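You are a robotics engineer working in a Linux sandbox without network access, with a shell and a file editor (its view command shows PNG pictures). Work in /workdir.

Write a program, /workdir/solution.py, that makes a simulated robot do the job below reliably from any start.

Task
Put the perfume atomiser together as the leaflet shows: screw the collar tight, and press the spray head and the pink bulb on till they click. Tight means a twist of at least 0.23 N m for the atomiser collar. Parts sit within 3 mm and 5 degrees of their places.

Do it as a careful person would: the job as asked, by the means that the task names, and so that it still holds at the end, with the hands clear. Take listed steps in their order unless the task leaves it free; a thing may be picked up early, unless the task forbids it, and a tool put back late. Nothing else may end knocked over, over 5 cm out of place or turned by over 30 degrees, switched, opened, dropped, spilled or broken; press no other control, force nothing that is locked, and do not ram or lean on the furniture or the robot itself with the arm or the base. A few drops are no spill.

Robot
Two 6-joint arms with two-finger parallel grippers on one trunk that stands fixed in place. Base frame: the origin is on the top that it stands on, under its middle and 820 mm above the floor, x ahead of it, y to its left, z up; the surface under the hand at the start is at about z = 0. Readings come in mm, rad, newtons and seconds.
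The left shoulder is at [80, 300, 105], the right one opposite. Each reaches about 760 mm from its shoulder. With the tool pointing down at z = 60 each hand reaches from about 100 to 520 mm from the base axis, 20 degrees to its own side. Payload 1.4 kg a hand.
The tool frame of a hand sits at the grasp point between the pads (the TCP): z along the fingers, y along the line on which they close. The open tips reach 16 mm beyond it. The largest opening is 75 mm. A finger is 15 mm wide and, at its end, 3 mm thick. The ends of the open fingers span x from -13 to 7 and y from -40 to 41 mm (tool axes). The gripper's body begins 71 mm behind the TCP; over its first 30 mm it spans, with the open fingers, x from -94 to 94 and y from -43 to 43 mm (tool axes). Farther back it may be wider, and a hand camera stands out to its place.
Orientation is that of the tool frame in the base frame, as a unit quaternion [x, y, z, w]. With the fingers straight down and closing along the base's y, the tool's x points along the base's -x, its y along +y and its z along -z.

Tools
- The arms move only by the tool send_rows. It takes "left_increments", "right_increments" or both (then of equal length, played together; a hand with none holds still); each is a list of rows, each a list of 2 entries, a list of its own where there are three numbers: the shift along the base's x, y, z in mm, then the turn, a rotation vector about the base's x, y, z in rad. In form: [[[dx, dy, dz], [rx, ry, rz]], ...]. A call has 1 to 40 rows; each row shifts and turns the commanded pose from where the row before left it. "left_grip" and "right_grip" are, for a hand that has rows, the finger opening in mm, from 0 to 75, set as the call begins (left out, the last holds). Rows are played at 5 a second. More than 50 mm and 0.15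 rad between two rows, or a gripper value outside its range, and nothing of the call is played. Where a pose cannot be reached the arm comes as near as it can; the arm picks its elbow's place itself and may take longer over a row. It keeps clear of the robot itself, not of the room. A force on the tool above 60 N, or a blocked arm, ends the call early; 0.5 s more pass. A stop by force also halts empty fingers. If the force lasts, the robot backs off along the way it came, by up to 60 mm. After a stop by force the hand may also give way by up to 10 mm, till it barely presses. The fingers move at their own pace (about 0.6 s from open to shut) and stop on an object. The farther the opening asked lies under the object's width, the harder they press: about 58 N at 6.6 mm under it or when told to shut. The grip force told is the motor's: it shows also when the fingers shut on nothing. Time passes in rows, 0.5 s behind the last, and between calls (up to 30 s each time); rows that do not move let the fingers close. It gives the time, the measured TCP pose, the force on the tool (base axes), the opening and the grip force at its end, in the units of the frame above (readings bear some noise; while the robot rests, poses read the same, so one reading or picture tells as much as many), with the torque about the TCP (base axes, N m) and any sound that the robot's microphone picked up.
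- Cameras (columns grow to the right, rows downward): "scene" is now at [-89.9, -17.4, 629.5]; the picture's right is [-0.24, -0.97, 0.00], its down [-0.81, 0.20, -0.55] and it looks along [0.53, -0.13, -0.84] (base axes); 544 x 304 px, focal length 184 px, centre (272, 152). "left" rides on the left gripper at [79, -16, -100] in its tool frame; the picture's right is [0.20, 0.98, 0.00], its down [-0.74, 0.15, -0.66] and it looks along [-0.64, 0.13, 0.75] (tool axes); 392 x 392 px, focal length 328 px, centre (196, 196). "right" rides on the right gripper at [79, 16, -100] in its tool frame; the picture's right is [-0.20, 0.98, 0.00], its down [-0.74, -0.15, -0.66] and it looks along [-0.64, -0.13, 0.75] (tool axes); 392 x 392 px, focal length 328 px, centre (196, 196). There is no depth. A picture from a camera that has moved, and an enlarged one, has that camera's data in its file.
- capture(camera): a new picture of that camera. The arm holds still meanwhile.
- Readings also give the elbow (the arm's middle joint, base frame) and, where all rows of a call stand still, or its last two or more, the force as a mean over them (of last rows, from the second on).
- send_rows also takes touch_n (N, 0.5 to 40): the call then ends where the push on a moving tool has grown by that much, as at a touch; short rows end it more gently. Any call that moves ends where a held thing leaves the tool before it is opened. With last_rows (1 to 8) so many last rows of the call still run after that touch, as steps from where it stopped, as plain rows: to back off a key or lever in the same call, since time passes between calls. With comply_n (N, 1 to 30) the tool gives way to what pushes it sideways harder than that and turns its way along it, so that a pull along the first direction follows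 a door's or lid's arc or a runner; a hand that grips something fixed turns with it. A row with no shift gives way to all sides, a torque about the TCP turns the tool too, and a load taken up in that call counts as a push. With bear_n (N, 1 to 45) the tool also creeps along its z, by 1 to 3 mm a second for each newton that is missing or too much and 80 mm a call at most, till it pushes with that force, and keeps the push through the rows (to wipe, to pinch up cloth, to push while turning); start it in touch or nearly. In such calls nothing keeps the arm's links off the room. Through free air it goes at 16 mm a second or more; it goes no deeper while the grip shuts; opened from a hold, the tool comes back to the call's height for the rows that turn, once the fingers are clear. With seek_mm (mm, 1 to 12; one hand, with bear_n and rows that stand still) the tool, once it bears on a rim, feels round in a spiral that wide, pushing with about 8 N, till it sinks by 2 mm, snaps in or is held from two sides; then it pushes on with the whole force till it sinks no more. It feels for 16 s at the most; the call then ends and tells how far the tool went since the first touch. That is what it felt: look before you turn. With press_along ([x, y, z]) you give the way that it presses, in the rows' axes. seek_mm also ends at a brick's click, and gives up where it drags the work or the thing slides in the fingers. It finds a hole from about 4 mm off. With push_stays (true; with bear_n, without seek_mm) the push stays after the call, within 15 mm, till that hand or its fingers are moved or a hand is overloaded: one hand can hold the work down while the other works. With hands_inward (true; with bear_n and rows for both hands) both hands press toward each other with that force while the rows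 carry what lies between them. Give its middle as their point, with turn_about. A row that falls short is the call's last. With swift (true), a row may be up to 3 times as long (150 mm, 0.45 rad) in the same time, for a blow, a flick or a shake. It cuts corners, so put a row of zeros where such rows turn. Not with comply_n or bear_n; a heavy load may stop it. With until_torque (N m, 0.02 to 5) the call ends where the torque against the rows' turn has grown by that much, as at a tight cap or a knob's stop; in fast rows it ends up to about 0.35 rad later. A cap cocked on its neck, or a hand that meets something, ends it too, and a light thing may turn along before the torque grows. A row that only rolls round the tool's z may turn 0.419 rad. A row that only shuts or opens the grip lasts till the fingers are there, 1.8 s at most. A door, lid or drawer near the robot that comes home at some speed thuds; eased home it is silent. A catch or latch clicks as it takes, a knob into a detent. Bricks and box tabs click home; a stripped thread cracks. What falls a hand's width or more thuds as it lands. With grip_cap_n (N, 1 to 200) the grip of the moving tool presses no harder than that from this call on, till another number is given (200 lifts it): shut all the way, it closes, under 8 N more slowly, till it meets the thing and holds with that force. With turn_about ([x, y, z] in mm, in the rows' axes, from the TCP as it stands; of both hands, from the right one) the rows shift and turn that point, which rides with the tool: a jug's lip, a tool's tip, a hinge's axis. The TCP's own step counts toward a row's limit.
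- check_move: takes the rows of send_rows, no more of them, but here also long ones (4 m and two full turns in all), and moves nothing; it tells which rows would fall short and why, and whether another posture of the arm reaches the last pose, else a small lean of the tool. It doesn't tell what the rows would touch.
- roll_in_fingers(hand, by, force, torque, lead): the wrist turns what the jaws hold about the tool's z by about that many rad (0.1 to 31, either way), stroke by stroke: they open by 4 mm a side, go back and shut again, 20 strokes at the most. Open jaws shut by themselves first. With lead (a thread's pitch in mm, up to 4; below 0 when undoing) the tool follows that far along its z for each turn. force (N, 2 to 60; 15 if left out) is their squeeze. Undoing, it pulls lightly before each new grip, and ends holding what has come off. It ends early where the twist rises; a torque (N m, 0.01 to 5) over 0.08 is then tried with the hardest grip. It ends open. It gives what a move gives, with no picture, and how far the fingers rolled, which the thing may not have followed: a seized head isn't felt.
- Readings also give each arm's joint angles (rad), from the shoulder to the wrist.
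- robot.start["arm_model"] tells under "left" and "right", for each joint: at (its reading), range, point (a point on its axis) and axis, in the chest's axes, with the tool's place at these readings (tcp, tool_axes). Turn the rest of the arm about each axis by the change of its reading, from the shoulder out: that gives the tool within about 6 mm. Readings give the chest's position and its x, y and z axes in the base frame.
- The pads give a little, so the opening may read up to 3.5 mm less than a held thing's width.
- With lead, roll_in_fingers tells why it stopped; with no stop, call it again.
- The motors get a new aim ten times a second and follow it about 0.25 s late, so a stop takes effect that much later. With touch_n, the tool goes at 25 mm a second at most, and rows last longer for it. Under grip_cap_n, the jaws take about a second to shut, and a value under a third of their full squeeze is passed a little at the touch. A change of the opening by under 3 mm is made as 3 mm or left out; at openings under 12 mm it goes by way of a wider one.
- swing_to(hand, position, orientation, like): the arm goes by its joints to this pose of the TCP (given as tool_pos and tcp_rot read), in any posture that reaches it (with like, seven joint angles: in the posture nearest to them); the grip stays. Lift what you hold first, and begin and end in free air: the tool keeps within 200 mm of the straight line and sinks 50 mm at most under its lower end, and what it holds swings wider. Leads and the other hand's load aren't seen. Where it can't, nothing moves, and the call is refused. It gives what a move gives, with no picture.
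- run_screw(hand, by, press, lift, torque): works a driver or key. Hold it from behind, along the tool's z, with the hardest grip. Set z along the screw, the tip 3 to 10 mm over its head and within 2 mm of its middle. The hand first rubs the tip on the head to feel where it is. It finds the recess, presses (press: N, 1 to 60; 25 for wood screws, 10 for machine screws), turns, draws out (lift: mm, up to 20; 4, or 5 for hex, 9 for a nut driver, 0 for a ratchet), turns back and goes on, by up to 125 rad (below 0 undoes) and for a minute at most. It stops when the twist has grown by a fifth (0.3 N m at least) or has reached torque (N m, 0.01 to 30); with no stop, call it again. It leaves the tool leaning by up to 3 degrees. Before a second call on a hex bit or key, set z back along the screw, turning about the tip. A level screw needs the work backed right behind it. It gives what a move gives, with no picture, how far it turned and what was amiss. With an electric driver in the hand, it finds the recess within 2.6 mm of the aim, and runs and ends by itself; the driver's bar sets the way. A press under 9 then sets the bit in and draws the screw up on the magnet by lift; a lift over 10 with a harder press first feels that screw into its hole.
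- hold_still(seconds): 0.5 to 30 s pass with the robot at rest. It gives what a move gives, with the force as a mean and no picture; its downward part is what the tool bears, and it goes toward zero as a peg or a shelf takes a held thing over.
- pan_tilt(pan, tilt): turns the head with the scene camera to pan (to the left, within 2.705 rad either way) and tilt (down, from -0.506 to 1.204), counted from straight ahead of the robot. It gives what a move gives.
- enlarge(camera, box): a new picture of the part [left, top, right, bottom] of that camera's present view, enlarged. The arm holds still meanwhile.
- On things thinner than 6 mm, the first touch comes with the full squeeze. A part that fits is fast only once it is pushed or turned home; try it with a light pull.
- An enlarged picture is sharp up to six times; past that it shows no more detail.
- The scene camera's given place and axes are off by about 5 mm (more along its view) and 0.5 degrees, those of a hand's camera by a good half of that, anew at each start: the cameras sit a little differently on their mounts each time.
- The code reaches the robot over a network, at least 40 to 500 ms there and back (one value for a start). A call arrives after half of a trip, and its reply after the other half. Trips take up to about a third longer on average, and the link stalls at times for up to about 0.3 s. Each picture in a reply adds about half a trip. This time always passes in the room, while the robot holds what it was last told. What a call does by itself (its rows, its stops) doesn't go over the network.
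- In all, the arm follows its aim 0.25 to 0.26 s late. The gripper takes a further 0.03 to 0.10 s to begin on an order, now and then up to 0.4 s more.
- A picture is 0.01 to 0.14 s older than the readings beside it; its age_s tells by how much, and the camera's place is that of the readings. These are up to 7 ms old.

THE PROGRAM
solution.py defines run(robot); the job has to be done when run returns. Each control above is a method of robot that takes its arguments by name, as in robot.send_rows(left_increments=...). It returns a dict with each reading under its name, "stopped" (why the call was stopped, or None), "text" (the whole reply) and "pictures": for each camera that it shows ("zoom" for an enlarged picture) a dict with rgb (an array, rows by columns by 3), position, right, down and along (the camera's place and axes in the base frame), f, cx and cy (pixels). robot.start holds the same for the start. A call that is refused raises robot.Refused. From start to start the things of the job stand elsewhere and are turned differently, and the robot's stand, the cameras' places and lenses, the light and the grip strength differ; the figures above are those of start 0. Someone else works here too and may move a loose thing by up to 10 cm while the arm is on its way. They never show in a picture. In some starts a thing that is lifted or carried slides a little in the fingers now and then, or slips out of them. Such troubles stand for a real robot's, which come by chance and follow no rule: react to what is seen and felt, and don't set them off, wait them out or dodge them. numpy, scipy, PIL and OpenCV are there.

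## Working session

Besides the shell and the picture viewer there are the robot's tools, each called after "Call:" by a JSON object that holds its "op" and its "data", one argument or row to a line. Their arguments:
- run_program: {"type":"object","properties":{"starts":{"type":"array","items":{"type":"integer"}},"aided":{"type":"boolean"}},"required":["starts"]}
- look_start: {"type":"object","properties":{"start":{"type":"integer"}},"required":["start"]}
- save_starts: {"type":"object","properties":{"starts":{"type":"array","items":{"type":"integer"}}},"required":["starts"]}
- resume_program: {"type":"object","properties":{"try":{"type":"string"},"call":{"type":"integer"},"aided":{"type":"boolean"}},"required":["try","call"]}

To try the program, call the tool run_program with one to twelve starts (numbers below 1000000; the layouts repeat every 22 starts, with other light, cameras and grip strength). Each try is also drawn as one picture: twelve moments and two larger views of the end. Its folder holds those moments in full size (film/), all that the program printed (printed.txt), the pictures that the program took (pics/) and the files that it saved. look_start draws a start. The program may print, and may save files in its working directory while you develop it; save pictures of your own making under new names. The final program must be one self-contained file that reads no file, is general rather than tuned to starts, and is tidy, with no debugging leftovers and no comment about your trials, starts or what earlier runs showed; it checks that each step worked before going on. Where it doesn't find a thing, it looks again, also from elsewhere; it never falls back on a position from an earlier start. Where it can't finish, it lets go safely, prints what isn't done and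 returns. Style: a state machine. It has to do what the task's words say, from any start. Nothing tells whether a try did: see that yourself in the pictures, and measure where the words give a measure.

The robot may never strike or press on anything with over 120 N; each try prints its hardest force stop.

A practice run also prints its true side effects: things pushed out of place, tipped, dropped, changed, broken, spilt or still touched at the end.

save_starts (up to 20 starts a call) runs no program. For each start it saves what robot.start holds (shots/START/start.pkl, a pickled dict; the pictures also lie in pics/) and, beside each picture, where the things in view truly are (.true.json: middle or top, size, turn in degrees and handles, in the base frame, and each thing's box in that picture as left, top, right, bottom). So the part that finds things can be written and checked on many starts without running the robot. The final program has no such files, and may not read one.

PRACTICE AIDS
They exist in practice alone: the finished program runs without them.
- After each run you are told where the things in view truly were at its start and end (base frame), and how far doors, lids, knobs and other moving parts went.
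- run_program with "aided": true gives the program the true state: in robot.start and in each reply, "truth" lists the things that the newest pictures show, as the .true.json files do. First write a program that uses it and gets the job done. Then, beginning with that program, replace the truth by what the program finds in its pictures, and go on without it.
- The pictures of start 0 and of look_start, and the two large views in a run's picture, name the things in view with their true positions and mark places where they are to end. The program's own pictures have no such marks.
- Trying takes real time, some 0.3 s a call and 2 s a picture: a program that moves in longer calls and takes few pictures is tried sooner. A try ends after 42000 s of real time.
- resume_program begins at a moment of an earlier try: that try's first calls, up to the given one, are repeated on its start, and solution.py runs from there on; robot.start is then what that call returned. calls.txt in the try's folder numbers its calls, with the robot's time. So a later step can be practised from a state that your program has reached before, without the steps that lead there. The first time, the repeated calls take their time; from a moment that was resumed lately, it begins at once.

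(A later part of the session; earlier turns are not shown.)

```bash
cd /workdir && sed -n 480,1060p solution.py
```

```text
def mat_gain(shots):
    """Colour gains that give the board's blue mat its nominal colour."""
    pixels = np.vstack([blur(s.rgb, 2)[::3, ::3][s.hand_mask()[::3, ::3] == 0] for s in shots]) + 3
    red, green, blue = pixels.T
    pixels = pixels[(red < 150) & (green > 45) & (blue > 0.8 * green) & (green > 0.85 * red)]
    if len(pixels) < 500:
        raise Trouble("the parts board is not in view")
    cold = np.log(pixels[:, 1] * pixels[:, 2] / pixels[:, 0] ** 2)
    return (MAT_COLOUR / np.median(pixels[cold > np.percentile(cold, 70) - 0.2], 0)).astype(np.float32)


def mat_mask(shot, gain):
    """The pixels that have the mat's colour."""
    if "mat" not in shot.cache:
        red, green, blue = cv2.split(blur(shot.rgb * gain, 0.9) + 3)
        mask = (blue > 1.22 * red) & (blue > 0.95 * green) & (green > 1.08 * red) & (green < 215)
        shot.cache["mat"] = cv2.morphologyEx(mask.astype(np.uint8), cv2.MORPH_OPEN, np.ones((3, 3)))
    return shot.cache["mat"]


def mat_borders(shot, gain):
    """Straight stretches of the mat's border as pairs of pixels, the mat lying to their left in the room."""
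    mask = mat_mask(shot, gain) & (1 - shot.hand_mask())
    contours = cv2.findContours(mask, cv2.RETR_EXTERNAL, cv2.CHAIN_APPROX_NONE)[0]
    largest = max([cv2.contourArea(c) for c in contours], default=0)
    if largest < 3000:
        return []
    whole = np.vstack([c[:, 0] for c in contours if cv2.contourArea(c) > 0.15 * largest]) + 0.5
    soft = blur(mask.astype(np.float32), 2.5)
    normals = -unit(sample(cv2.merge([cv2.Sobel(soft, -1, 1, 0), cv2.Sobel(soft, -1, 0, 1)]), whole))
    image = blur(shot.rgb * gain, 0.8)
    beyond = sample(image, whole + 3.5 * normals)
    keep = ((beyond[:, 0] > 1.4 * beyond[:, 2]) & (sample(shot.hand_mask(), whole + 3.5 * normals) == 0)
            & (whole.min(1) > 4) & ((shot.size - whole).min(1) > 4))
    points, normals = whole[keep], normals[keep]
    steps = np.arange(-3, 4.6, 0.25)
    warmth = sample(image[..., 0] - image[..., 2], points[:, None] + steps[:, None] * normals[:, None])
    rise = np.clip(np.diff(warmth, axis=1), 0, None) ** 3
    points = points + normals * (rise @ (steps[1:] - 0.125) / (rise.sum(1) + 1e-9))[:, None]
    borders = []
    while len(points) > 30:
        best = np.zeros(len(points), bool)
        for i in range(0, len(points), 6):
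            middle, normal = points[i], normals[i]
            for band in (2.5, 1.5, 0.8):
                on = (np.abs((points - middle) @ normal) < band) & (normals @ normal > 0.9)
                if on.sum() < 10:
                    break
                middle = points[on].mean(0)
                across = np.linalg.svd(points[on] - middle, full_matrices=False)[2][1]
                normal = across * np.sign(across @ normal)
            if on.sum() > best.sum():
                best, line = on, (middle, normal)
        if best.sum() < 32:
            break
        middle, normal = line
        along = np.array([normal[1], -normal[0]])
        ends = np.percentile((points[best] - middle) @ along, [8, 92])
        if ((whole - middle) @ normal).max() < 4:
            borders.append(middle + 0.75 * normal + ends[:, None] * along)
        points, normals = points[~best], normals[~best]
    return borders


class Board:
    """The parts board: middle of its mat, heading of its long side, and the scale of the kit."""

    def __init__(self, middle, yaw, scale):
        self.middle, self.yaw, self.scale = np.asarray(middle, float), yaw, scale

    def point(self, u, v, z=0.0):
        return self.middle + self.scale * rot_z(self.yaw) @ [u, v, z]

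    def local(self, points):
        return (points - self.middle) @ rot_z(self.yaw) / self.scale

    def corners(self):
        return np.array([self.point(*(MAT_HALF * s), -0.9) for s in ((1, -1), (1, 1), (-1, 1), (-1, -1))])

    def side_of(self, shot, border):
        """Index of the corner at which the side that a border belongs to begins, and their angle."""
        a, b = shot.on_level(border, self.middle[2])
        quarters = (heading(b - a) - self.yaw) / (np.pi / 2) - 1
        return int(np.round(quarters)) % 4, abs(quarters - np.round(quarters)) * np.pi / 2


def rough_board(shots, gain):
    """The board from pictures of a camera that is not yet calibrated."""
    pieces = [s.on_level(b, 0.0) for s in shots for b in mat_borders(s, gain)]
    pieces = np.array([p for p in pieces if norm(p[:, :2] - SHOULDERS["right"][:2]).max() < 750]).reshape(-1, 2, 3)
    if len(pieces) < 3:
        raise Trouble("the parts board is not in view")
    spans = pieces[:, 1] - pieces[:, 0]
    lengths, headings = norm(spans), np.arctan2(spans[:, 1], spans[:, 0])
    yaw = np.angle(lengths @ np.exp(4j * headings)) / 4 - np.pi / 2
    quarters = (headings - yaw) / (np.pi / 2) - 1
    sides = np.where(np.abs(quarters - np.round(quarters)) < 0.2, np.round(quarters) % 4, -1)
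    local = pieces.mean(1) @ rot_z(yaw)
    middle = np.zeros(3)
    for axis in (0, 1):
        guesses = [np.median(local[sides == side, axis]) - sign * MAT_HALF[axis]
                   for side, sign in ((axis, 1), (axis + 2, -1)) if (sides == side).any()]
        if not guesses or np.ptp(guesses) > 120:
            raise Trouble("the parts board is not wholly in view")
        middle[axis] = np.mean(guesses)
    return Board(rot_z(yaw) @ middle, yaw, 1.0)


def calibrate(arm, board, views, marks=(), known=None):
    """Fits the arm (joint offsets, camera mount) and the board to pictures; one of the two may be known.

    views holds (shot, borders); marks holds (shot, point on the board, its pixel, its distance in kit units).
    Returns the board and the misfit in pixels.
    """
    shots = [view[0] for view in views] + [mark[0] for mark in marks]
    lines = [(shot, border, board.side_of(shot, border)) for shot, borders in views for border in borders]
    lines = [(shot, border, side) for shot, border, (side, angle) in lines if angle < 0.25]
    if len({side for _, _, side in lines}) < (2 if known else 4):
        raise Trouble("too few sides of the parts board were seen")
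    spread = np.r_[0.003, [0.015] * 2, [0.05] * 3, 2, 2, 4, [0.005] * 3, 0, 0, 0, 100, 100, 15, 0.3, 0.06]
    prior = np.r_[np.zeros(12), SHOULDERS[arm.name], board.middle, board.yaw, board.scale]
    if known == "board":
        spread[0], spread[12:15], spread[15:] = 0.02, (20, 20, 6), 0
    elif known == "arm":
        prior[:12], spread[:12], spread[[17, 19]] = np.r_[arm.offsets, arm.mount_shift, arm.mount_turn], 0, 0
    else:
        prior[17], prior[19] = 0.0, 1.0

    def adopt(x):
        values = prior + x * spread
        arm.offsets, arm.mount_shift, arm.mount_turn, arm.shoulder = np.split(values[:15], [6, 9, 12])
        for shot in shots:
            shot.locate(arm)
        return Board(values[15:18], values[18], values[19])

    def misfit(x):
        trial = adopt(x)
        corners = trial.corners()
        errors = []
        for shot, border, side in lines:
            plane = unit(np.cross(corners[side] - shot.place, corners[(side + 1) % 4] - shot.place))
            errors.extend(shot.rays(border) @ plane * arm.focal)
        for shot, local, pixel, distance in marks:
            point = trial.point(*local)
            errors.extend((shot.project(point) - pixel) * arm.focal / shot.f)
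            errors.append(100 * (norm(point - shot.place) / trial.scale / distance - 1))
        return np.array(errors)

    def cost(x, knee):
        errors = misfit(x)
        return np.r_[np.sign(errors) * knee * np.sqrt(np.log1p((errors / knee) ** 2)) / 0.4, x]

    x = np.zeros(len(prior))
    for knee in (8.0, 2.0, 0.8):
        x = least_squares(cost, x, max_nfev=15, args=(knee,)).x
    return adopt(x), float(np.percentile(np.abs(misfit(x)), 75))


# ------------------------------------------------------------------ shapes

class Lathe:
    """A round or many-sided solid. Each profile row holds radius, height, and whether that rim shows as an edge."""

    def __init__(self, profile, origin=(0, 0, 0), axes=np.eye(3), holes=(), flanks=True, sides=0):
        self.radii, self.heights, marks = np.array(profile, float).T
        self.rims = [(r, z) for r, z, mark in zip(self.radii, self.heights, marks) if mark] + list(holes)
        self.origin, self.axes, self.flanks, self.sides = np.array(origin, float), axes, flanks and not sides, sides

    def raised(self, height, turn=0.0):
        other = copy.copy(self)
        other.origin, other.axes = rot_z(turn) @ self.origin + UP * height, rot_z(turn) @ self.axes
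        return other

    def facing(self, bearings):
        """The headings of the surface's normals at given bearings round the axis."""
        return np.round(bearings * self.sides / (2 * np.pi)) * 2 * np.pi / self.sides if self.sides else bearings

    def bounds(self):
        a = np.arange(0.5, 8) * np.pi / 4
        ring = np.c_[np.cos(a), np.sin(a), 0 * a] / np.cos(a - self.facing(a))[:, None]
        return self.origin + np.vstack([ring * r + UP * z for r, z in zip(self.radii, self.heights)]) @ self.axes.T

    def covers(self, points):
        x, y, z = np.moveaxis((points - self.origin) @ self.axes, -1, 0)
        out = np.hypot(x, y)
        if self.sides:
            out *= np.cos(np.arctan2(y, x) - self.facing(np.arctan2(y, x)))
        return ((out < np.interp(z, self.heights, self.radii) - 0.12)
                & (z > self.heights[0] + 0.05) & (z < self.heights[-1] - 0.05))

    def edges(self, eye, spacing):
        """Points and directions of the rims and of the outline as seen from the eye."""
        eye = (eye - self.origin) @ self.axes
        points, directions = [np.zeros((0, 3))], [np.zeros((0, 3))]
        for r, z in self.rims:
            a = np.linspace(0, 2 * np.pi, int(6 * min(r, 16) / spacing) + 6, endpoint=False)
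            normal = self.facing(a)
            out = r / np.cos(a - normal)
            points.append(np.c_[out * np.cos(a), out * np.sin(a), np.full_like(a, z)])
            directions.append(np.c_[-np.sin(normal), np.cos(normal), 0 * a])
        for r0, r1, z0, z1 in zip(self.radii, self.radii[1:], self.heights, self.heights[1:]):
            if not self.flanks or z1 - z0 < 0.5:
                continue
            cosine = (r0 + (r1 - r0) * (eye[2] - z0) / (z1 - z0)) / max(norm(eye[:2]), 1e-6)
            count = int(np.hypot(r1 - r0, z1 - z0) / spacing + 0.7)
            for a in heading(eye) + np.arccos(np.clip(cosine, -1, 1)) * np.array([1, -1]) if abs(cosine) < 1 else ():
                start, end = rot_z(a) @ [r0, 0, z0], rot_z(a) @ [r1, 0, z1]
                points.append(start + (end - start) * (np.arange(count)[:, None] + 0.5) / max(count, 1))
                directions.append(np.tile(unit(end - start), (count, 1)))
        return self.origin + np.vstack(points) @ self.axes.T, np.vstack(directions) @ self.axes.T


class Thing:
    """A part: its shape, the kit's scale, and the pose of its foot."""

    def __init__(self, shape, scale, p, R=np.eye(3)):
        self.shape, self.scale, self.p, self.R = shape, scale, np.array(p, float), R

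    @property
    def axis(self):
        return self.R[:, 2]

    def point(self, height):
        return self.p + self.axis * height * self.scale

    def posed(self, p, R=None):
        return Thing(self.shape, self.scale, p, self.R if R is None else R)

    def shaped(self, shape):
        return Thing(shape, self.scale, self.p, self.R)

    def section(self, low, high=np.inf):
        """The pieces of the thing whose tops lie between two heights."""
        return self.shaped([lathe for lathe in self.shape if low < lathe.bounds()[:, 2].max() < high])

    def changed(self, step):
        return self.posed(self.p + step[:3], rot(step[3:]) @ self.R)

    def swung(self, pivot, vector):
        turn = rot(vector)
        return self.posed(pivot + turn @ (self.p - pivot), turn @ self.R)

    def leeway(self, shift, turn=0.0, axes=np.eye(3), about=None):
        """The steps of one standard deviation each by which the pose may be off, as columns."""
        lever = np.zeros(3) if about is None else self.p - about
        shifts, turns = axes * np.maximum(shift, 1e-3), axes * np.maximum(turn, 1e-5)
        return np.block([[shifts, np.cross(turns.T, lever).T], [np.zeros((3, 3)), turns]])

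    def to_room(self, points):
        return self.p + self.scale * points @ self.R.T

    def bounds(self, lowest=-np.inf):
        """Points round the thing, from a level over its foot upward."""
        points = self.to_room(np.vstack([lathe.bounds() for lathe in self.shape]))
        return points[points[:, 2] >= self.p[2] + lowest * self.scale]

    @property
    def middle(self):
        heights = (self.bounds() - self.p) @ self.axis
        return self.p + self.axis * (heights.min() + heights.max()) / 2

    def posts(self):
        """Upright posts (x, y, radius, top) that enclose the thing."""
        clouds = [self.to_room(lathe.bounds()) for lathe in self.shape]
        middles = [(cloud.min(0) + cloud.max(0))[:2] / 2 for cloud in clouds]
        return np.array([(*middle, norm(cloud[:, :2] - middle).max(), cloud[:, 2].max())
                         for middle, cloud in zip(middles, clouds)])

    def hides(self, points, eye):
        """Which points of the room this thing hides from the eye."""
        points, eye = (points - self.p) @ self.R / self.scale, (eye - self.p) @ self.R / self.scale
        way = points[:, None] + unit(eye - points)[:, None] * np.geomspace(0.4, 90, 40)[:, None]
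        return np.any([lathe.covers(way).any(1) for lathe in self.shape], axis=0)

    def edges(self, shot, others=(), spacing=0.8):
        """Points and directions, in the room, of the edges that show in a picture."""
        eye = (shot.place - self.p) @ self.R / self.scale
        pieces = [lathe.edges(eye, max(spacing, 2.5 / shot.pixels_per_mm(self.p))) for lathe in self.shape]
        points = self.to_room(np.vstack([piece[0] for piece in pieces]))
        directions = np.vstack([piece[1] for piece in pieces]) @ self.R.T
        pixels = shot.project(points)
        shows = (pixels.min(1) > 3) & ((shot.size - pixels).min(1) > 3) & ~shot.behind_fingers(points)
        for thing in (self, *others):
            shows[shows] = ~thing.hides(points[shows], shot.place)
        return points[shows], directions[shows]


# ------------------------------------------------------------ edge matching

def gradients(shot, sigma):
    """The picture's structure as three channels (xx, xy, yy), with strong edges levelled off."""
    if sigma not in shot.cache:
        image = blur(np.log(shot.rgb + 20), sigma)
        gx, gy = cv2.Sobel(image, -1, 1, 0) / 8, cv2.Sobel(image, -1, 0, 1) / 8
        tensor = cv2.merge([(gx * gx).sum(2), (gx * gy).sum(2), (gy * gy).sum(2)])
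        power = tensor[..., 0] + tensor[..., 2]
        shot.cache[sigma] = tensor / (power + (0.035 / sigma) ** 2 + 3 * np.median(power))[..., None]
    return shot.cache[sigma]


def normals_of(shot, points, directions):
< truncated lines 302-307 >
...ar 0 or below if not."""
    xx, xy, yy = np.moveaxis(sample(gradients(shot, sigma), pixels), -1, 0)
    nx, ny = normals[..., 0], normals[..., 1]
    inside = (pixels.min(-1) > 0) & ((shot.size - pixels).min(-1) > 0)
    return ((xx - yy) * (nx * nx - ny * ny) + 4 * xy * nx * ny) * inside


def grid(reach, step, axes=np.eye(3)[:2]):
    """Shifts that fill a disc."""
    steps = np.arange(-int(reach / step), int(reach / step) + 1) * step
    return np.array([[a, b] for a in steps for b in steps if np.hypot(a, b) <= reach]) @ axes


def shift_scores(thing, shots, shifts, step, others=(), doubt=10):
    """How well the thing's edges match the pictures at each shift; doubt counts as that many points not matched."""
    total, count = np.zeros(len(shifts)), doubt
    for shot in shots:
        points, directions = thing.edges(shot, others, 1.5)
        if len(points):
            sigma = max(1.0, round(0.45 * step * shot.pixels_per_mm(thing.p)))
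            pixels = shot.project(points + shifts[:, None])
            total += edge_score(shot, pixels, normals_of(shot, points, directions), sigma).sum(1)
            count += len(points)
    return total / count


def best_pose(trials, shots, shifts, step, others=()):
    """Of several turned copies of a thing, the one that matches the pictures best, at its best shift."""
    scores = np.array([shift_scores(trial, shots, shifts, step, others) for trial in trials])
    which, shift = np.unravel_index(scores.argmax(), scores.shape)
    return trials[which].posed(trials[which].p + shifts[shift])


def best_shift(thing, shots, reach, step=0.4, others=(), axes=np.eye(3)[:2]):
    """The thing shifted to where its edges match the pictures best."""
    return best_pose([thing], shots, grid(reach, step, axes), step, others)


def best_spin(thing, shots, reach, others=()):
    """The thing turned about its axis to where its edges match the pictures best."""
    trials = [thing.posed(thing.p, thing.R @ rot_z(a)) for a in np.linspace(-reach, reach, 2 * int(reach / 0.05) + 1)]
    return max(trials, key=lambda trial: shift_scores(trial, shots, grid(0.8, 0.4), 0.5, others).max())


def edge_offsets(shot, pixels, normals, reach):
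    """For each pixel, how far along its normal the most fitting edge lies, and how clear that edge is."""
    if "soft" not in shot.cache:
        shot.cache["soft"] = blur(np.sqrt(shot.rgb + 5), 1.0)
    steps = np.arange(-np.ceil(reach) - 1, np.ceil(reach) + 1.1, 0.5)
    line = pixels[:, None] + steps[:, None] * normals[:, None]
    side = normals[:, None, ::-1] * [1.5, -1.5]
    colours = sum(sample(shot.cache["soft"], line + k * side) for k in (-1, 0, 1)) / 3
    slope, steps = norm(colours[:, 2:] - colours[:, :-2]), steps[1:-1]
    peak = (slope[:, 1:-1] >= slope[:, :-2]) & (slope[:, 1:-1] > slope[:, 2:])
    clear = slope[:, 1:-1] ** 2 / (slope[:, 1:-1] ** 2 + 0.2 ** 2) * peak
    clear *= np.clip(edge_score(shot, line[:, 2:-2], normals[:, None], 1.0) * 2, 0, 1)
    best = (clear * np.exp(-0.7 * (steps[1:-1] / reach) ** 2)).argmax(1)
    rows = np.arange(len(best))
    before, at, after = slope[rows, best], slope[rows, best + 1], slope[rows, best + 2]
    return steps[best + 1] + 0.25 * (after - before) / np.maximum(2 * at - before - after, 1e-3), clear[rows, best]


def refine(thing, leeway, shots, start, others=()):
    """Fits the pose of a thing to the edges in pictures. Returns it with the share of its edges that were found."""
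    now = start
    belief = np.linalg.inv(leeway @ leeway.T)
    for reach in (1.2, 0.9, 0.6, 0.5, 0.4, 0.4):
        matrix, pull = belief.copy(), belief @ np.r_[thing.p - now.p, rot_vector(thing.R @ now.R.T)]
        found = []
        for shot in shots:
            points, directions = now.edges(shot, others)
            if len(points) < 8:
                continue
            zoom = shot.pixels_per_mm(now.p)
            pixels, normals = shot.project(points), normals_of(shot, points, directions)
            offsets, clear = edge_offsets(shot, pixels, normals, max(2.0, reach * zoom))
            motions = [e + 0 * points for e in np.eye(3)] + [np.cross(e, points - now.p) for e in np.eye(3)]
            rows = np.array([((shot.project(points + 1e-3 * m) - pixels) * normals).sum(1) for m in motions]).T / 1e-3
            noise = 0.5 + 0.2 * reach * zoom
            trust = clear / (1 + (offsets / noise) ** 2) / noise ** 2 * min(1.0, 25 / len(points))
            matrix += rows.T @ (rows * trust[:, None])
            pull += rows.T @ (offsets * trust)
            found.append(np.mean((clear > 0.3) & (np.abs(offsets) < 0.7 + 0.2 * zoom)))
        now = now.changed(np.linalg.solve(matrix, pull))
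    return now, float(np.mean(found or [0.0]))


def match(thing, shots, reach, rise=1.0, tilt=0.002, spin=0.0, others=()):
    """Looks for a standing thing round its expected pose. Returns it as found, and the share of its edges seen."""
    start = best_shift(thing, shots, reach, max(0.4, reach / 25), others)
    if spin:
        start = best_shift(best_spin(start, shots, spin, others), shots, 2.5, 0.4, others)
    return refine(start, start.leeway([4, 4, rise], [tilt, tilt, min(spin, 0.1)]), shots, start, others)


# --------------------------------------------------------------------- kit

BODY_TOP, NECK_TOP, FLANGE_TOP, STEM_TOP, TUBE_END = 61.8, 78.8, 2.0, 26.0, -58.5
RING_TOP, COLLAR_TOP, HEAD_DECK, SPIGOT_TOP, BULB_MIDDLE = 4.0, 19.1, 20.1, 31.1, 32.3
SHAPES = {
    "flacon": [Lathe([(9.4, BODY_TOP, 1), (9.4, NECK_TOP, 1)], holes=[(6.1, NECK_TOP)]),
               Lathe([(29.55, 9, 1), (29.55, 46.4, 1)], holes=[(25.95, 47.1)], sides=8),
               Lathe([(25.5, 47.3, 0), (20, 55, 0), (9, 61, 0)], flanks=False)],
    "tube": [Lathe([(8.95, 0, 1), (8.95, FLANGE_TOP, 1), (3.97, FLANGE_TOP + 0.01, 0), (3.97, 23, 0),
                    (2.9, STEM_TOP, 1)]),
             Lathe([(1.2, TUBE_END, 1), (2.0, -56, 0), (2.0, -18.01, 0), (2.6, -18, 0), (5.45, -14, 0), (5.45, 0, 0)])],
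    "ring": [Lathe([(9.0, 0, 1), (9.0, RING_TOP, 1)], holes=[(4.5, RING_TOP)])],
    "collar": [Lathe([(16.1, 0, 1), (16.1, COLLAR_TOP, 1)], holes=[(9.8, 0), (4.7, COLLAR_TOP)])],
    "head": [Lathe([(8.9, 0, 1), (8.9, 19.3, 1), (8.2, HEAD_DECK, 1), (4.0, HEAD_DECK + 0.01, 1), (4.0, 29, 0),
                    (2.9, SPIGOT_TOP, 1)]),
             Lathe([(2.5, 7, 0), (2.5, 16.7, 0), (1.3, 22.2, 1)], (0, 0, 16.3), rot_x(np.pi / 2 - 0.02))],
    "bulb": [Lathe([(8.05, 0, 1), (8.05, 12, 0)]),
             Lathe([(19.2 * np.cos(t), BULB_MIDDLE + 22.3 * np.sin(t), 0) for t in np.linspace(-1.2, 1.43, 16)],
                   holes=[(2.45, 54.5)])],
}
PEG = [Lathe([(6.6, -10, 1), (6.6, 0, 0)]), Lathe([(3.85, 0, 0), (3.85, 6.4, 0), (2.8, 9, 1)])]
STANDS = {
    "tube": ((-84.8, 25.2, 62.5), [Lathe([(10.95, -62.5, 1), (10.95, 0, 1)])]),
    "ring": ((-85.0, -30.0, 10.0), PEG),
    "head": ((80.75, -31.4, 10.0), PEG),
    "bulb": ((148.5, -4.5, 10.0), PEG),
}
SEATS = {"tube": NECK_TOP, "ring": NECK_TOP + FLANGE_TOP, "collar": 68.0, "head": 92.5, "bulb": 92.5 + HEAD_DECK}
NOZZLE_OVER_LABEL, UNDER_NOZZLE = np.pi / 2, 7.0
THREAD, LEAD = 7.0, 2.0 / (2 * np.pi)

# How a thing is gripped: height and width there, how far down the fingers, squeeze, and tilts of the tool to choose from.
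Grip = namedtuple("Grip", "height width reach force tilts")
GRIPS = {
    "flacon": Grip(72.0, 18.8, 9.0, 40, (0.0,)),
    "tube": Grip(16.5, 7.9, 8.0, 25, (0.3, 0.15, 0.45)),
    "ring": Grip(2.0, 18.0, 12.0, 10, (0.0,)),
    "collar": Grip(11.0, 32.2, 9.0, 200, (0.0,)),
    "head": Grip(11.0, 17.8, 8.0, 200, (0.2, 0.1, 0.0, -0.15, -0.3)),
    "bulb": Grip(BULB_MIDDLE, 38.0, 5.0, 200, (0.3, 0.15)),
}

# How far over their seats the parts that slide on are let down to.
RELEASES = {"tube": 2.0, "ring": 6.0, "collar": THREAD}

# How the fingertips bear on the parts that click home.
PUSHES = {"head": Grip(HEAD_DECK + 6, 0.0, 12.0, 200, ()), "bulb": Grip(BULB_MIDDLE, 30.0, 31.0, 200, ())}

# The height of a part's mouth, and that of the tip on the flacon which the mouth has to pass.
MOUTHS = {"tube": TUBE_END, "ring": 0.0, "collar": 17.0, "head": 0.0, "bulb": 0.0}
TIPS = {"tube": NECK_TOP, "ring": NECK_TOP + STEM_TOP, "collar": NECK_TOP + STEM_TOP, "head": NECK_TOP + STEM_TOP,
        "bulb": SEATS["head"] + SPIGOT_TOP}

# The part that has this tip, where it is in view under the held part.
BEARERS = {"ring": "tube", "head": "tube", "bulb": "head"}


def assembly(seats):
    """The shape of the flacon with parts on it at the given heights. Its x axis points through the label."""
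    return SHAPES["flacon"] + [lathe.raised(z, NOZZLE_OVER_LABEL) for name, z in seats.items() for lathe in SHAPES[name]]


# ------------------------------------------------------------ room and paths

FINGERTIPS, PLAY, HOVER = 16.0, 22.0, 32.0
FINGER_BALLS = np.array([
    (x, thick / 2, z, thick / 2)
    for z, back, front, thick in ((14.5, -4, 3, 3), (8, -7, 3, 4.5), (0, -11, 3, 6), (-12, -19, 2, 9),
                                  (-24, -28, 1, 13), (-36, -38, 0, 17), (-48, -50, -2, 21), (-60, -72, -3, 24))
    for x in np.linspace(back, front, int((front - back) / max(0.7 * thick, 5)) + 2)])
BODY_BALLS = np.array(
    [(x, y, -80, 12) for x in np.linspace(-83, -1, 6) for y in np.linspace(-33, 33, 5)]
    + [(-44, 0, -110, 34), (-44, 0, -135, 34), (-44, 0, -166, 46), (-44, 0, -230, 60), (88, 18, -110, 17)]
    + [(x, 3 + x / 6, -120 + x / 9, 7) for x in range(-10, 75, 10)])


def hand_balls(arm, p, R, opening):
    """Centres and radii of balls that fill the gripper, its camera and what it holds."""
    finger = FINGER_BALLS + [0, opening / 2, 0, 0]
    balls = np.vstack([finger, finger * [1, -1, 1, 1], BODY_BALLS * [1, np.sign(arm.camera_place[1]), 1, 1]])
    if arm.held:
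        balls = np.vstack([balls, np.pad(arm.held.bounds(), ((0, 0), (0, 1)))])
    return p + balls[:, :3] @ R.T, balls[:, 3]


class Room:
    """What a hand has to keep clear of: upright posts on the board, the clutter round it, and the robot."""

    # Beyond so far to the left of, to the right of, or behind the board's middle, things may stand so high.
    CLUTTER = ((360, 228, 108, 45), (360, 410, 132, 115), (560, 410, 1000, 175), (560, 560, 1000, 280))
    ROBOT = np.array([(*SHOULDERS["right"][:2], 88, 260), (*SHOULDERS["left"][:2], 88, 260), (0, 0, 80, 700)])

    def __init__(self, arms):
        self.arms = arms
        self.board = None
        self.posts = {"robot": self.ROBOT}

    def gaps(self, points, without=()):
        """Distance of each point to the nearest post or to the clutter."""
        gap = points[:, 2] - 120
        if self.board:
            u, v, _ = self.board.local(points).T * self.board.scale
            gap = np.min([np.maximum(points[:, 2] - top, np.min([left + u, right - u, behind - v], 0))
                          for left, right, behind, top in self.CLUTTER], 0)
        posts = [posts for name, posts in self.posts.items() if name not in without]
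        if posts:
            posts = np.vstack(posts)
            beside, above = cdist(points[:, :2], posts[:, :2]) - posts[:, 2], points[:, 2:] - posts[:, 3]
            gap = np.minimum(gap, np.maximum(beside, above).min(1))
        return gap

    def clearance(self, arm, p, R, opening, without=()):
        """How near a hand at this pose, with what it holds, comes to anything but what is named."""
        centres, radii = hand_balls(arm, p, R, opening)
        gaps = self.gaps(centres, without)
        if self.board:
            tips = ((centres - p) @ R[:, 2] > -5) | (radii == 0)
            gaps = np.minimum(gaps, centres[:, 2] - self.board.middle[2] + 22 * tips)
        for other in self.arms:
            if other is not arm and "hands" not in without and norm(other.pose[0] - p) < 400:
                there, sizes = hand_balls(other, *other.pose, other.opening)
                gaps = np.minimum(gaps, (cdist(centres, there) - sizes).min(1) - 15)
        return (gaps - radii).min()

    def hidden(self, arm, p, R, points):
        """The share of points that posts beside them hide from the camera of a hand at this pose."""
        posts = np.vstack(list(self.posts.values()))
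        posts = posts[cdist(posts[:, :2], points[:, :2]).min(1) > posts[:, 2] + 1]
        rays = np.linspace(points, p + R @ arm.camera_in_tool()[0], 30)
        inside = (norm(rays[..., None, :2] - posts[:, :2]) < posts[:, 2]) & (rays[..., 2:] < posts[:, 3])
        return inside.any((0, 2)).mean()

    def ease(self, arm, poses, width, without=()):
        """How freely a hand, open and shut on a width, can take poses: from 12 (with room to spare) to below 0."""
        ease = min(12.0, *[120 * (joint_margin(arm.joints_for(*pose)) - 0.035) for pose in poses])
        for opening in (min(75.0, width + PLAY), width - 3):
            if ease >= 0:
                ease = min(ease, *[self.clearance(arm, *pose, opening, without) for pose in poses])
        return ease


def travel(arm, room, p, R):
    """Goes up, across above everything, and down to a pose."""
    p0, R0 = arm.aimed_pose
    goal = arm.joints_for(p, R)
    if joint_margin(goal) < 0:
        raise Trouble("a pose is out of reach")

    def column(q, foot, frame, level):
        heights = np.linspace(foot[2], level, max(0, int(np.ceil((level - foot[2]) / 20))) + 1)[1:]
        return [q] + [arm.joints_near(np.r_[foot[:2], z], frame) for z in heights]

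    tallest = max([posts[:, 3].max() for name, posts in room.posts.items() if name != "robot"], default=0)
    for level in np.arange(tallest + 28, 350, 10.0):
        rise, sink = column(arm.aim, p0, R0, level), column(goal, p, R, level)[::-1]
        if np.isnan(rise + sink).any():
            break
        across = arm.arc(rise[-1], sink[0], 0.5)
        if all(room.clearance(arm, *arm.pose_at(q), arm.opening, ["robot"]) > 9 for q in across):
            stops = rise + sink
            return arm.run([q for a, b in zip(stops, stops[1:]) for q in arm.arc(a, b)])
    raise Trouble("no free way for the hand")


def viewpoints(arm, room, target, bearing, nearest=140, least_tilt=0.0):
    """Free poses of the TCP from which the camera sees a point, the nearest and best turned first."""
    place, axes = arm.camera_in_tool()
    poses = []
    for turn in (0, 0.25, -0.25, 0.5, -0.5, 0.9, -0.9, 1.4, -1.4, 2.0, -2.0):
        for tilt in least_tilt + np.array([0.0, 0.15, 0.3, 0.45]):
            R = rot(-rot_z(arm.outward(target))[:, 1] * tilt) @ tool_frame(bearing + turn)
            for distance in range(nearest, nearest + 180, 20):
                for row in (0.0, -0.17, -0.33):
                    p = target - R @ (place + distance * axes @ [0, np.sin(row), np.cos(row)])
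                    poses.append((distance + 110 * abs(turn) + 30 * tilt + 40 * row, p, R))
    for _, p, R in sorted(poses, key=lambda pose: pose[0]):
        if joint_margin(arm.joints_for(p, R)) > 0.04 and room.clearance(arm, p, R, arm.opening) > 10:
            yield p, R
```

```bash
cd /workdir && sed -n 1060,1520p solution.py
```

```text
# ------------------------------------------------------------------ survey

SURVEY = np.array([[-0.4, -0.25, 1.75, 1.45, 1.3, 1.8], [-0.05, -0.65, 1.7, 1.4, 1.3, 1.85],
                   [0.4, -0.55, 1.65, 1.45, 1.0, 1.8], [0.4, -0.45, 1.65, 1.35, 1.05, 1.65],
                   [0.35, -0.4, 1.85, 1.35, 0.8, 1.85], [-0.3, -0.2, 1.55, 1.45, 1.5, 1.85]])
POSTURE_LOW = np.array([-0.9, -0.7, 1.2, 0.7, 1.15, -1.7])
POSTURE_HIGH = np.array([1.3, 0.5, 2.3, 1.5, 2.0, 1.7])


def free_postures(arm, room, count=4000):
    """Joint angles, spread over the work space, at which the hand is clear of everything."""
    postures = np.random.default_rng(0).uniform(POSTURE_LOW, POSTURE_HIGH, (count, 6))
    poses = [arm.pose_at(q) for q in postures]
    return [(q, pose) for q, pose in zip(postures, poses)
            if 150 < pose[0][2] < 240 and room.clearance(arm, *pose, 75.0) > 18]


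def in_clear_view(arm, points, pose):
    """Which points show in the part of the picture that the fingers leave free."""
    u, v = (arm.pixel_of(points, pose) / arm.picture_size).T
    return (np.abs(u - 0.5) < 0.46) & (v > 0.04) & (v < 0.56)


def border_postures(arm, board, candidates, count):
    """Postures as unlike each other as can be that show a corner of the mat, every corner in turn."""
    corners = board.corners()
    showing = []
    for i, corner in enumerate(corners):
        arms = corner + 70 * unit(corners[[i - 1, (i + 1) % 4]] - corner)
        showing.append([q for q, pose in candidates if in_clear_view(arm, np.vstack([corner, arms]), pose).all()])
    chosen = []
    for postures in [np.array(found) for found in showing if found] * count:
        taken = np.array(chosen + list(SURVEY[:3]))
        chosen.append(postures[norm((postures[:, None] - taken) * [0.5, 1, 1, 2, 2, 1]).min(1).argmax()])
    return sorted(chosen[:count], key=lambda q: -q[5])


# ------------------------------------------------------------------ search

SEARCH_HALF = BOARD_HALF + [110, 105]

# The ways in which a thing may rest: its tilt, its roll about its own axis, the headings that look unlike each other,
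# and the radius of its foot if it can stand tipped over the board's edge.
Rest = namedtuple("Rest", "tilt roll headings foot")
ALL_ROUND = np.arange(32) * np.pi / 16
RESTS = {
    "flacon": [Rest(0, 0, np.arange(3) * np.pi / 12, 26)],
    "tube": [Rest(1.69, 0, ALL_ROUND, 0), Rest(1.35, 0, ALL_ROUND, 0)],
    "ring": [Rest(0, 0, [0], 9)],
    "collar": [Rest(0, 0, [0], 16), Rest(np.pi / 2, 0, ALL_ROUND[:16:2], 0)],
    "head": [Rest(0, 0, ALL_ROUND[::2], 0)] + [Rest(np.pi / 2, roll, ALL_ROUND[::2], 0) for roll in (0.35, 2.79)],
    "bulb": [Rest(0, 0, [0], 0), Rest(1.24, 0, ALL_ROUND[::2], 0)],
}


def beyond_edge(board, p):
    """How far a point lies outside the board, in kit units, and the direction that leads off it."""
    local = board.local(p)[:2]
    axis = (np.abs(local) - BOARD_HALF).argmax()
    return abs(local[axis]) - BOARD_HALF[axis], rot_z(board.yaw)[:, axis] * np.sign(local[axis])


def at_rest(board, p, radius):
    """The pose of a round foot at a place: flat on the board or the table, or tipped over the board's edge."""
    out, away = beyond_edge(board, p)
    if out <= 0 or out >= radius:
        return np.r_[p[:2], board.middle[2] - (out > 0) * BOARD_THICK * board.scale], np.eye(3)
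    tilt = np.arcsin(min(0.6, BOARD_THICK / (radius + out)))
    return np.r_[p[:2], board.middle[2] - out * np.tan(tilt) * board.scale], rot(np.cross(UP, away) * tilt)


def standing_poses(board, radius, step):
    """Poses with shifts about them that cover all the ways a thing may stand on or near the board."""
    axes = rot_z(board.yaw).T[:2] * board.scale
    span = np.arange(-20, 20, step)
    tile = np.array([[a, b] for a in span for b in span])
    for u in np.arange(20 - SEARCH_HALF[0], SEARCH_HALF[0], 40):
        for v in np.arange(20 - SEARCH_HALF[1], SEARCH_HALF[1], 40):
            out = (np.abs(tile + [u, v]) - BOARD_HALF).max(1)
            for level, there in ((0.0, out < 2), (-BOARD_THICK, out > radius - 2)):
                if there.any():
                    yield board.point(u, v, level), np.eye(3), tile[there] @ axes
    for axis, sign in ((0, 1), (0, -1), (1, 1), (1, -1)) if radius else ():
        strip = tile[np.abs(tile[:, axis]) < radius / 3] @ axes
        for along in np.arange(20 - BOARD_HALF[1 - axis], BOARD_HALF[1 - axis], 38):
            for out in (0.25 * radius, 0.75 * radius):
                local = np.roll([sign * (BOARD_HALF[axis] + out), along], axis)
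                yield *at_rest(board, board.point(*local), radius), strip


def likely_places(shape, board, rest, shots, count=3):
    """The poses of a shape resting in one way that match the pictures best, well apart, each with its score."""
    lying = Thing(shape, board.scale, np.zeros(3), rot_y(rest.tilt) @ rot_z(rest.roll))
    foot = -np.r_[lying.middle[:2], lying.bounds()[:, 2].min() * (rest.tilt > 0)]
    found = []
    for p, R, shifts in standing_poses(board, rest.foot, 2.0):
        middle = p + foot + lying.middle
        showing = [shot for shot in shots if (np.abs(shot.project(middle) / shot.size - 0.5) < 0.5).all()]
        for turn in [R @ rot_z(yaw) for yaw in rest.headings]:
            thing = lying.posed(p + turn @ foot, turn @ lying.R)
            scores = shift_scores(thing, showing, shifts, 2.0, doubt=60)
            found.append((scores.max(), thing.posed(thing.p + shifts[scores.argmax()])))
    best = []
    for score, thing in sorted(found, key=lambda entry: -entry[0]):
        if len(best) < count and all(norm(thing.p - other.p) > 20 for _, other in best):
            best.append((score, thing))
    return best


def own_share(name, thing, shots):
    """The share of a thing's edges, without those of its stand, that each picture shows by itself."""
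    count = len(SHAPES[name] if name in STANDS else thing.shape)
    part, stand = thing.shaped(thing.shape[:count]), thing.shaped(thing.shape[count:])
    return np.mean([match(part, [shot], 2, tilt=0.02, others=[stand])[1] for shot in shots])


def aim_nozzle(head, shot, reach):
    """The spray head turned about its axis to where a picture shows its nozzle."""
    body, nozzle = head.shaped(head.shape[:1]), head.shaped(head.shape[1:])

    def score(turn):
        points, directions = nozzle.swung(head.p, head.axis * turn).edges(shot, [body], 0.3)
        scores = edge_score(shot, shot.project(points), normals_of(shot, points, directions), 1.0)
        return scores.sum() / (len(points) + 5) - 0.1 * (turn / reach) ** 2

    return head.swung(head.p, head.axis * max(np.arange(-reach, reach, 0.01), key=score))


def print_score(card):
    """How clearly a patch the size of the label shows a line of dark letters between two bands of plain paper."""
    paper = np.vstack([card[:6], card[-7:]])
    tone = np.median(paper, (0, 1))
    ink = (tone - card[9:17]).mean(2)
    letters = np.minimum(ink.mean(0), 2 * np.abs(np.gradient(ink, axis=1)).mean(0)).reshape(5, -1).mean(1)
    return letters.min() / (np.abs(paper - tone).mean() + 0.005)


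def label_scores(flacon, shot):
    """For each facet of the flacon, how clearly a picture shows the label on it: over 1 if it is there."""
    y, z = np.meshgrid(np.arange(57) * 0.4 - 11.2, np.arange(54) * 0.4 + 17.2)
    scores = np.zeros(8)
    for k in range(8):
        turn = rot_z(k * np.pi / 4)
        points = flacon.to_room(np.stack([29.6 + 0 * y, y, z], -1) @ turn.T)
        pixels = shot.project(points)
        facing = (flacon.R @ turn)[:, 0] @ unit((shot.place - points.mean((0, 1))) * [1, 1, 0])
        if facing > 0.7 and np.abs(pixels / shot.size - 0.5).max() < 0.5:
            patch = np.log(sample(blur(shot.rgb, 0.7), pixels) + 20)
            scores[k] = max(print_score(patch[i:i + 30, j:j + 45]) for i in range(25) for j in range(0, 13, 2))
    return scores


# ------------------------------------------------------------------- scene

SEEN = 0.42
MARKS = {"head": 16.0, "ring": 3.0, "tube": 8.0}
SPINS = {"flacon": np.pi / 8, "head": 0.3}


class Scene:
    """What is known of the board and the parts, and the looking that keeps it up to date."""

    def __init__(self, arm, room):
        self.arm, self.room = arm, room
        self.board = None
        self.things = {}
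        self.seats = {}
        self.levels = {}
        self.handled = set()
        self.labelled = False
        self.searches = 0

    @property
    def flacon(self):
        return self.things["flacon"]

    def note(self, name, thing):
        self.things[name] = thing
        self.room.posts[name] = thing.posts()
        return thing

    def place(self, name, thing):
        """Notes a thing at a new place. The level that it stands on anchors all later looks at it."""
        self.levels[name] = thing.p[2]
        return self.note(name, thing)

    def forget(self, name):
        self.handled.add(name)
        self.things.pop(name, None)
        self.room.posts.pop(name, None)

    def note_seat(self, name, height):
        """Counts a part as being on the flacon at a height."""
        self.seats[name] = height
        self.note("flacon", self.flacon.shaped(assembly(self.seats)))

    def unseat(self, name, part=None):
        """Counts a part on the flacon as a loose thing again."""
        self.place(name, part or self.on_flacon(name))
        self.note("flacon", self.without(name))
        del self.seats[name]

    def note_board(self, board):
        self.board = board
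        for name, (place, stand) in STANDS.items():
            self.room.posts[name + " stand"] = Thing(stand, board.scale, board.point(*place)).posts()

    def on_stand(self, name):
        place, stand = STANDS[name]
        return Thing(SHAPES[name] + stand, self.board.scale, self.board.point(*place), rot_z(self.board.yaw))

    def on_flacon(self, name, height=None):
        foot = self.flacon.point(self.seats[name] if height is None else height)
        return Thing(SHAPES[name], self.board.scale, foot, self.flacon.R @ rot_z(NOZZLE_OVER_LABEL))

    def without(self, name):
        """The flacon with all that is on it but one part."""
        return self.flacon.shaped(assembly({part: z for part, z in self.seats.items() if part != name}))

    def keep_high(self):
        """Keeps the hand above all that may stand on the board while a thing's place is not known."""
        top = Thing(assembly(self.seats), self.board.scale, self.board.middle).posts()[:, 3].max()
        self.room.posts["unknown"] = np.array([[*self.board.middle[:2], 500, max(top, self.board.point(0, 0, 92)[2])]])

    def turn_to(self, points, turn, nearest=140, least_tilt=0.0):
        """Takes the camera to where it has points in view, from about that turn off the line from the shoulder."""
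        middle = (points.min(0) + points.max(0)) / 2
        for pose in viewpoints(self.arm, self.room, middle, self.arm.outward(middle) + turn, nearest, least_tilt):
            if self.arm.sees(points, pose) and self.room.hidden(self.arm, *pose, points) < 0.3:
                return travel(self.arm, self.room, *pose)
        raise Trouble("there is no place to look from")

    def look_at(self, points, turn):
        self.turn_to(points, turn)
        return self.arm.shoot_at(points, 1.3)

    def survey(self):
        """Finds the board, and calibrates the arm on its borders and on the parts on its stands."""
        arm, room, shots = self.arm, self.room, []
        for count, q in enumerate(SURVEY, 1):
            travel(arm, room, *arm.pose_at(q))
            shots.append(arm.shoot())
            try:
                if count >= 3:
                    gain = mat_gain(shots)
                    board = rough_board(shots, gain)
                    break
            except Trouble:
                if count == len(SURVEY):
                    raise
        for q in border_postures(arm, board, free_postures(arm, room), 7):
            travel(arm, room, *arm.pose_at(q))
            shots.append(arm.shoot())
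        views = [(shot, mat_borders(shot, gain)) for shot in shots]
        self.board, misfit = calibrate(arm, board, views)
        if misfit > 1.5:
            raise Trouble("the board's borders do not fit the pictures")
        room.board = self.board
        self.keep_high()
        marks = [mark for name in MARKS for turn in (-0.9, 0.9) for mark in self.mark(name, turn)]
        room.board, misfit = calibrate(arm, self.board, views, marks)
        self.note_board(room.board)
        return shots

    def mark(self, name, turn):
        """Yields a calibration mark from a close picture of a part on its stand, if it is there."""
        thing = self.on_stand(name)
        try:
            shot = self.look_at(thing.bounds(-15), turn)
        except Trouble:
            return
        fitted, share = refine(thing, thing.leeway(5.0), [shot], best_shift(thing, [shot], 6))
        if share > 0.55:
            point = fitted.point(MARKS[name])
            yield (shot, np.add(STANDS[name][0], UP * MARKS[name]), shot.project(point),
                   norm(point - shot.place) / thing.scale)

    def calibrate_helper(self, arm):
        """Calibrates the other arm on the known board, and ties it to the flacon."""
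        middle, shots = self.flacon.point(50), []
        for turn, tilt in ((-0.6, 0.15), (0.6, 0.3), (0.0, 0.0), (0.0, 0.65)):
            for pose in viewpoints(arm, self.room, middle, arm.outward(middle) + turn, 220, tilt):
                travel(arm, self.room, *pose)
                shots.append(arm.shoot())
                break
        gain = mat_gain(shots)
        misfit = calibrate(arm, self.board, [(shot, mat_borders(shot, gain)) for shot in shots], known="board")[1]
        found, share = match(self.flacon, shots, 25, rise=6.0)
        if misfit > 2.0 or share < SEEN:
            raise Missing("flacon")
        arm.shoulder = arm.shoulder + self.flacon.p - found.p

    def overview(self):
        """New pictures of the whole work place, from other sides each time, and the board's place from them."""
        self.searches += 1
        shots = []
        for i, (u, v) in enumerate(((-170, -70), (-170, 70), (0, 70), (0, -70), (170, -70), (170, 70))):
            point = self.board.point(u, v, 20)
            bearing = self.arm.outward(point) + 1.1 * (-1) ** (i + self.searches)
            for pose in viewpoints(self.arm, self.room, point, bearing, 280):
                travel(self.arm, self.room, *pose)
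                shots.append(self.arm.shoot())
                break
        gain = mat_gain(shots)
        board, misfit = calibrate(self.arm, self.board, [(shot, mat_borders(shot, gain)) for shot in shots], known="arm")
        if misfit < 2.0:
            self.note_board(board)
        return shots

    def candidates(self, name, shots, guess):
        """Where a thing may be: at the guess, then as the given pictures show, then as new ones show."""
        if guess:
            foot = guess.p if name == "tube" else at_rest(self.board, guess.p, 1)[0]
            yield guess.posed(foot, turn_onto(guess.axis, UP) @ guess.R)
        shape = assembly(self.seats) if name == "flacon" else SHAPES[name]
        for attempt in range(3):
            shots = shots or self.overview()
            if name in STANDS:
                yield self.on_stand(name)
            rests = RESTS[name] if attempt or name in self.handled else RESTS[name][:1]
            places = [place for rest in rests for place in likely_places(shape, self.board, rest, shots)]
            yield from [thing for _, thing in sorted(places, key=lambda place: -place[0])[:4]]
            shots = None

    def inspect(self, name, thing):
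        """Fits a thing to close pictures from two sides. Returns it, or None if it is not there."""
        shots = [self.look_at(thing.bounds(-25), turn) for turn in (0.8, -0.8)]
        trials = [thing.swung(thing.middle, UP * turn) for turn in np.linspace(-0.4, 0.4, 17)]
        found = best_pose(trials, shots, grid(8, 0.5), 0.5)
        found = refine(found, found.leeway([4, 4, 1], 0.1, about=found.middle), shots, found)[0]
        if angle_between(found.axis, UP) < 0.07:
            upright = found.posed(found.p, turn_onto(found.axis, UP) @ found.R)
            found = match(upright, shots, 4, spin=SPINS.get(name, 0.0) / 4)[0]
        twins = [found, found.swung(found.middle, np.pi * found.R[:, 0])] if name == "collar" else [found]
        shares = [own_share(name, twin, shots) for twin in twins]
        if max(shares) < (SEEN if name == "flacon" else 0.53):
            return None
        return twins[-1] if shares[-1] > shares[0] + 0.03 * found.axis[2] else found

    def find(self, name, shots=None, guess=None):
        """Searches the work place for a thing."""
        self.keep_high()
        self.labelled = self.labelled and name != "flacon"
        for thing in self.candidates(name, shots, guess):
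            found = self.inspect(name, thing)
            if found:
                del self.room.posts["unknown"]
                return self.place(name, found)
        raise Trouble("the %s was not found" % name)

    def confirm(self, name, reach=9.0, rise=0.5, lowest=-15.0, loose=None):
        """Fits a thing to one picture from where the hand is, but for a loose part on it. Returns the picture."""
        thing = self.things[name]
        shot = self.arm.shoot_at(np.vstack([thing.bounds(lowest) + shift for shift in grid(reach / 2, reach / 2)]), 1.1)
        others = [self.arm.load] if self.arm.held else []
        if loose:
            thing, others = self.without(loose), [self.on_flacon(loose)]
        thing = thing.posed(np.r_[thing.p[:2], self.levels[name]])
        found, share = match(thing, [shot], reach, rise, spin=SPINS.get(name, 0.0) * (lowest < 0), others=others)
        if name == "flacon" and lowest < 0:
            found.R, facets = self.see_facets(found, shot, others)
            share = (share + facets) / 2
        if name in STANDS:
            share = own_share(name, found, [shot])
        if share < SEEN:
            raise Missing(name)
        self.note(name, self.things[name].posed(found.p, found.R))
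        return shot

    def confirm_top(self, reach, rise):
        return self.confirm("flacon", reach, rise, 66.0 if "collar" in self.seats else 46.0)

    def see_facets(self, flacon, shot, others):
        """How the flacon is turned, from its body alone and its label if that shows, and the share of edges seen."""
        body, share = match(flacon.section(0, BODY_TOP), [shot], 3.0, 0.5, spin=0.3,
                            others=others + [flacon.section(BODY_TOP)])
        scores = label_scores(body, shot)
        facet = np.round(heading(self.flacon.R[:, 0] @ body.R) / (np.pi / 4))
        if scores.max() > 1.0:
            facet, self.labelled = scores.argmax(), True
        return body.R @ rot_z(facet * np.pi / 4), share

    def see_tip(self, name, shot):
        """Where a picture shows the tip that the mouth of the held part has to pass."""
        if name not in BEARERS:
            return self.flacon.point(TIPS[name])
        bearer = BEARERS[name]
        height, others = TIPS[name] - SEATS[bearer], [self.without(bearer), self.arm.load]
        part = best_shift(self.on_flacon(bearer), [shot], 2.0, 0.25, others)
        leeway = part.leeway([0.6, 0.6, 0.1], [0.02, 0.02, 0.05], about=part.point(height - 8))
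        return refine(part, leeway, [shot], part, others)[0].point(height)

    def see_seat(self, name, shot):
        """Looks for a part along the flacon's axis. Returns it with its height there."""
        part, shots, others = self.on_flacon(name, SEATS[name]), [shot], [self.without(name)]
        shifts = np.array([shift + UP * z for z in np.arange(-3, 30, 0.4) for shift in grid(0.5, 0.5)])
        part = part.posed(part.p + shifts[shift_scores(part, shots, shifts, 0.4, others).argmax()] * UP)
        part, share = refine(part, part.leeway([0.15, 0.15, 2], [0.002, 0.002, 0.05]), shots, part, others)
        height = (part.p - self.flacon.p)[2] / part.scale
        free, free_share = match(part, shots, 2.0, tilt=0.02, others=others)
        if max(share, free_share) < 0.35:
            raise Missing(name)
        return aim_nozzle(free, shot, 0.9) if name == "head" else part, height

    def fit_held(self, name, slid):
        """Fits the held part to a picture: about as it was taken, or as if it had slid and swung in the fingers."""
        thing, R = self.arm.in_room(self.arm.taken), self.arm.pose[1]
        axes, pivot = turn_onto(-R[:, 2], thing.axis) @ R, thing.point(GRIPS[name].height)
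        shots = [self.arm.shoot_at(np.vstack([thing.bounds(), thing.bounds() - 12 * slid * UP]), 1.35 + 0.3 * slid)]
        leans = (-0.06, -0.03, 0, 0.03, 0.06) if name == "bulb" else (0,)
        swings = np.arange(-0.7, 0.71, 0.05) if slid else (-0.04, 0, 0.04)
        shifts = grid(4, 0.4, axes.T[:2])
        if slid:
            shifts = np.array([axes[:, 1] * y - UP * z for y in np.arange(-2, 2.1, 0.5) for z in np.arange(-6, 16, 0.5)])
        start = best_pose([thing.swung(pivot, axes @ [a, b, 0]) for a in leans for b in swings], shots, shifts, 0.5)
        thing = start if slid else thing
        turns = [0.01 + leans[-1] / 2, 0.016 if name in PUSHES and not slid else 0.03, 0.03]
        leeway = thing.leeway([1.5, 0.7, 1.5], turns, axes, thing.point(GRIPS[name].height))
        found, share = refine(thing, leeway, shots, start)
        return aim_nozzle(found, shots[0], 0.6 if slid else 0.3) if name == "head" else found, share

    def see_held(self, name):
        """Measures how the held part sits in the fingers."""
        arm = self.arm
        found, share = self.fit_held(name, False)
        arm.hold(found, anew=False)
        if share < 0.7:
            slid, better = self.fit_held(name, True)
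            if better > share + 0.1:
                share = better
                arm.hold(slid)
        if share < 0.3:
            raise Trouble("the %s does not sit right in the fingers" % name)

    def see_miss(self, name):
        """The step from the held part's mouth to the tip that it rests on. Their touch tells the distance."""
        shot = self.confirm_top(5.0, 3.0)
        mouth = self.arm.load.point(MOUTHS[name])
        frame = rot_z(heading(mouth - shot.place))
        along, aside, _ = (shot.on_level(shot.project(self.see_tip(name, shot)), mouth[2]) - mouth) @ frame
        step = np.array([0.7 * along, 0.55 * aside, 0])
        return frame @ unit(step) * np.clip(norm(step), 1.2, 3.0)


# ---------------------------------------------------------------- planning

STROKE, LAST_TWIST, TWIST_OPENING = 3.53, 0.44, 48.0


def grasp_pose(thing, grip, R):
    """The tool's pose for a grip. A low thing is taken nearer the fingertips, so that they clear its support."""
    middle = thing.point(grip.height)
    depth = middle[2] - thing.bounds()[:, 2].min() - 0.5 - 5 * abs(R[2, 0])
    return middle - max(grip.reach, FINGERTIPS + depth / R[2, 2]) * R[:, 2], R


def lift_for(name):
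    return 72.0 if name == "tube" else 22.0
```

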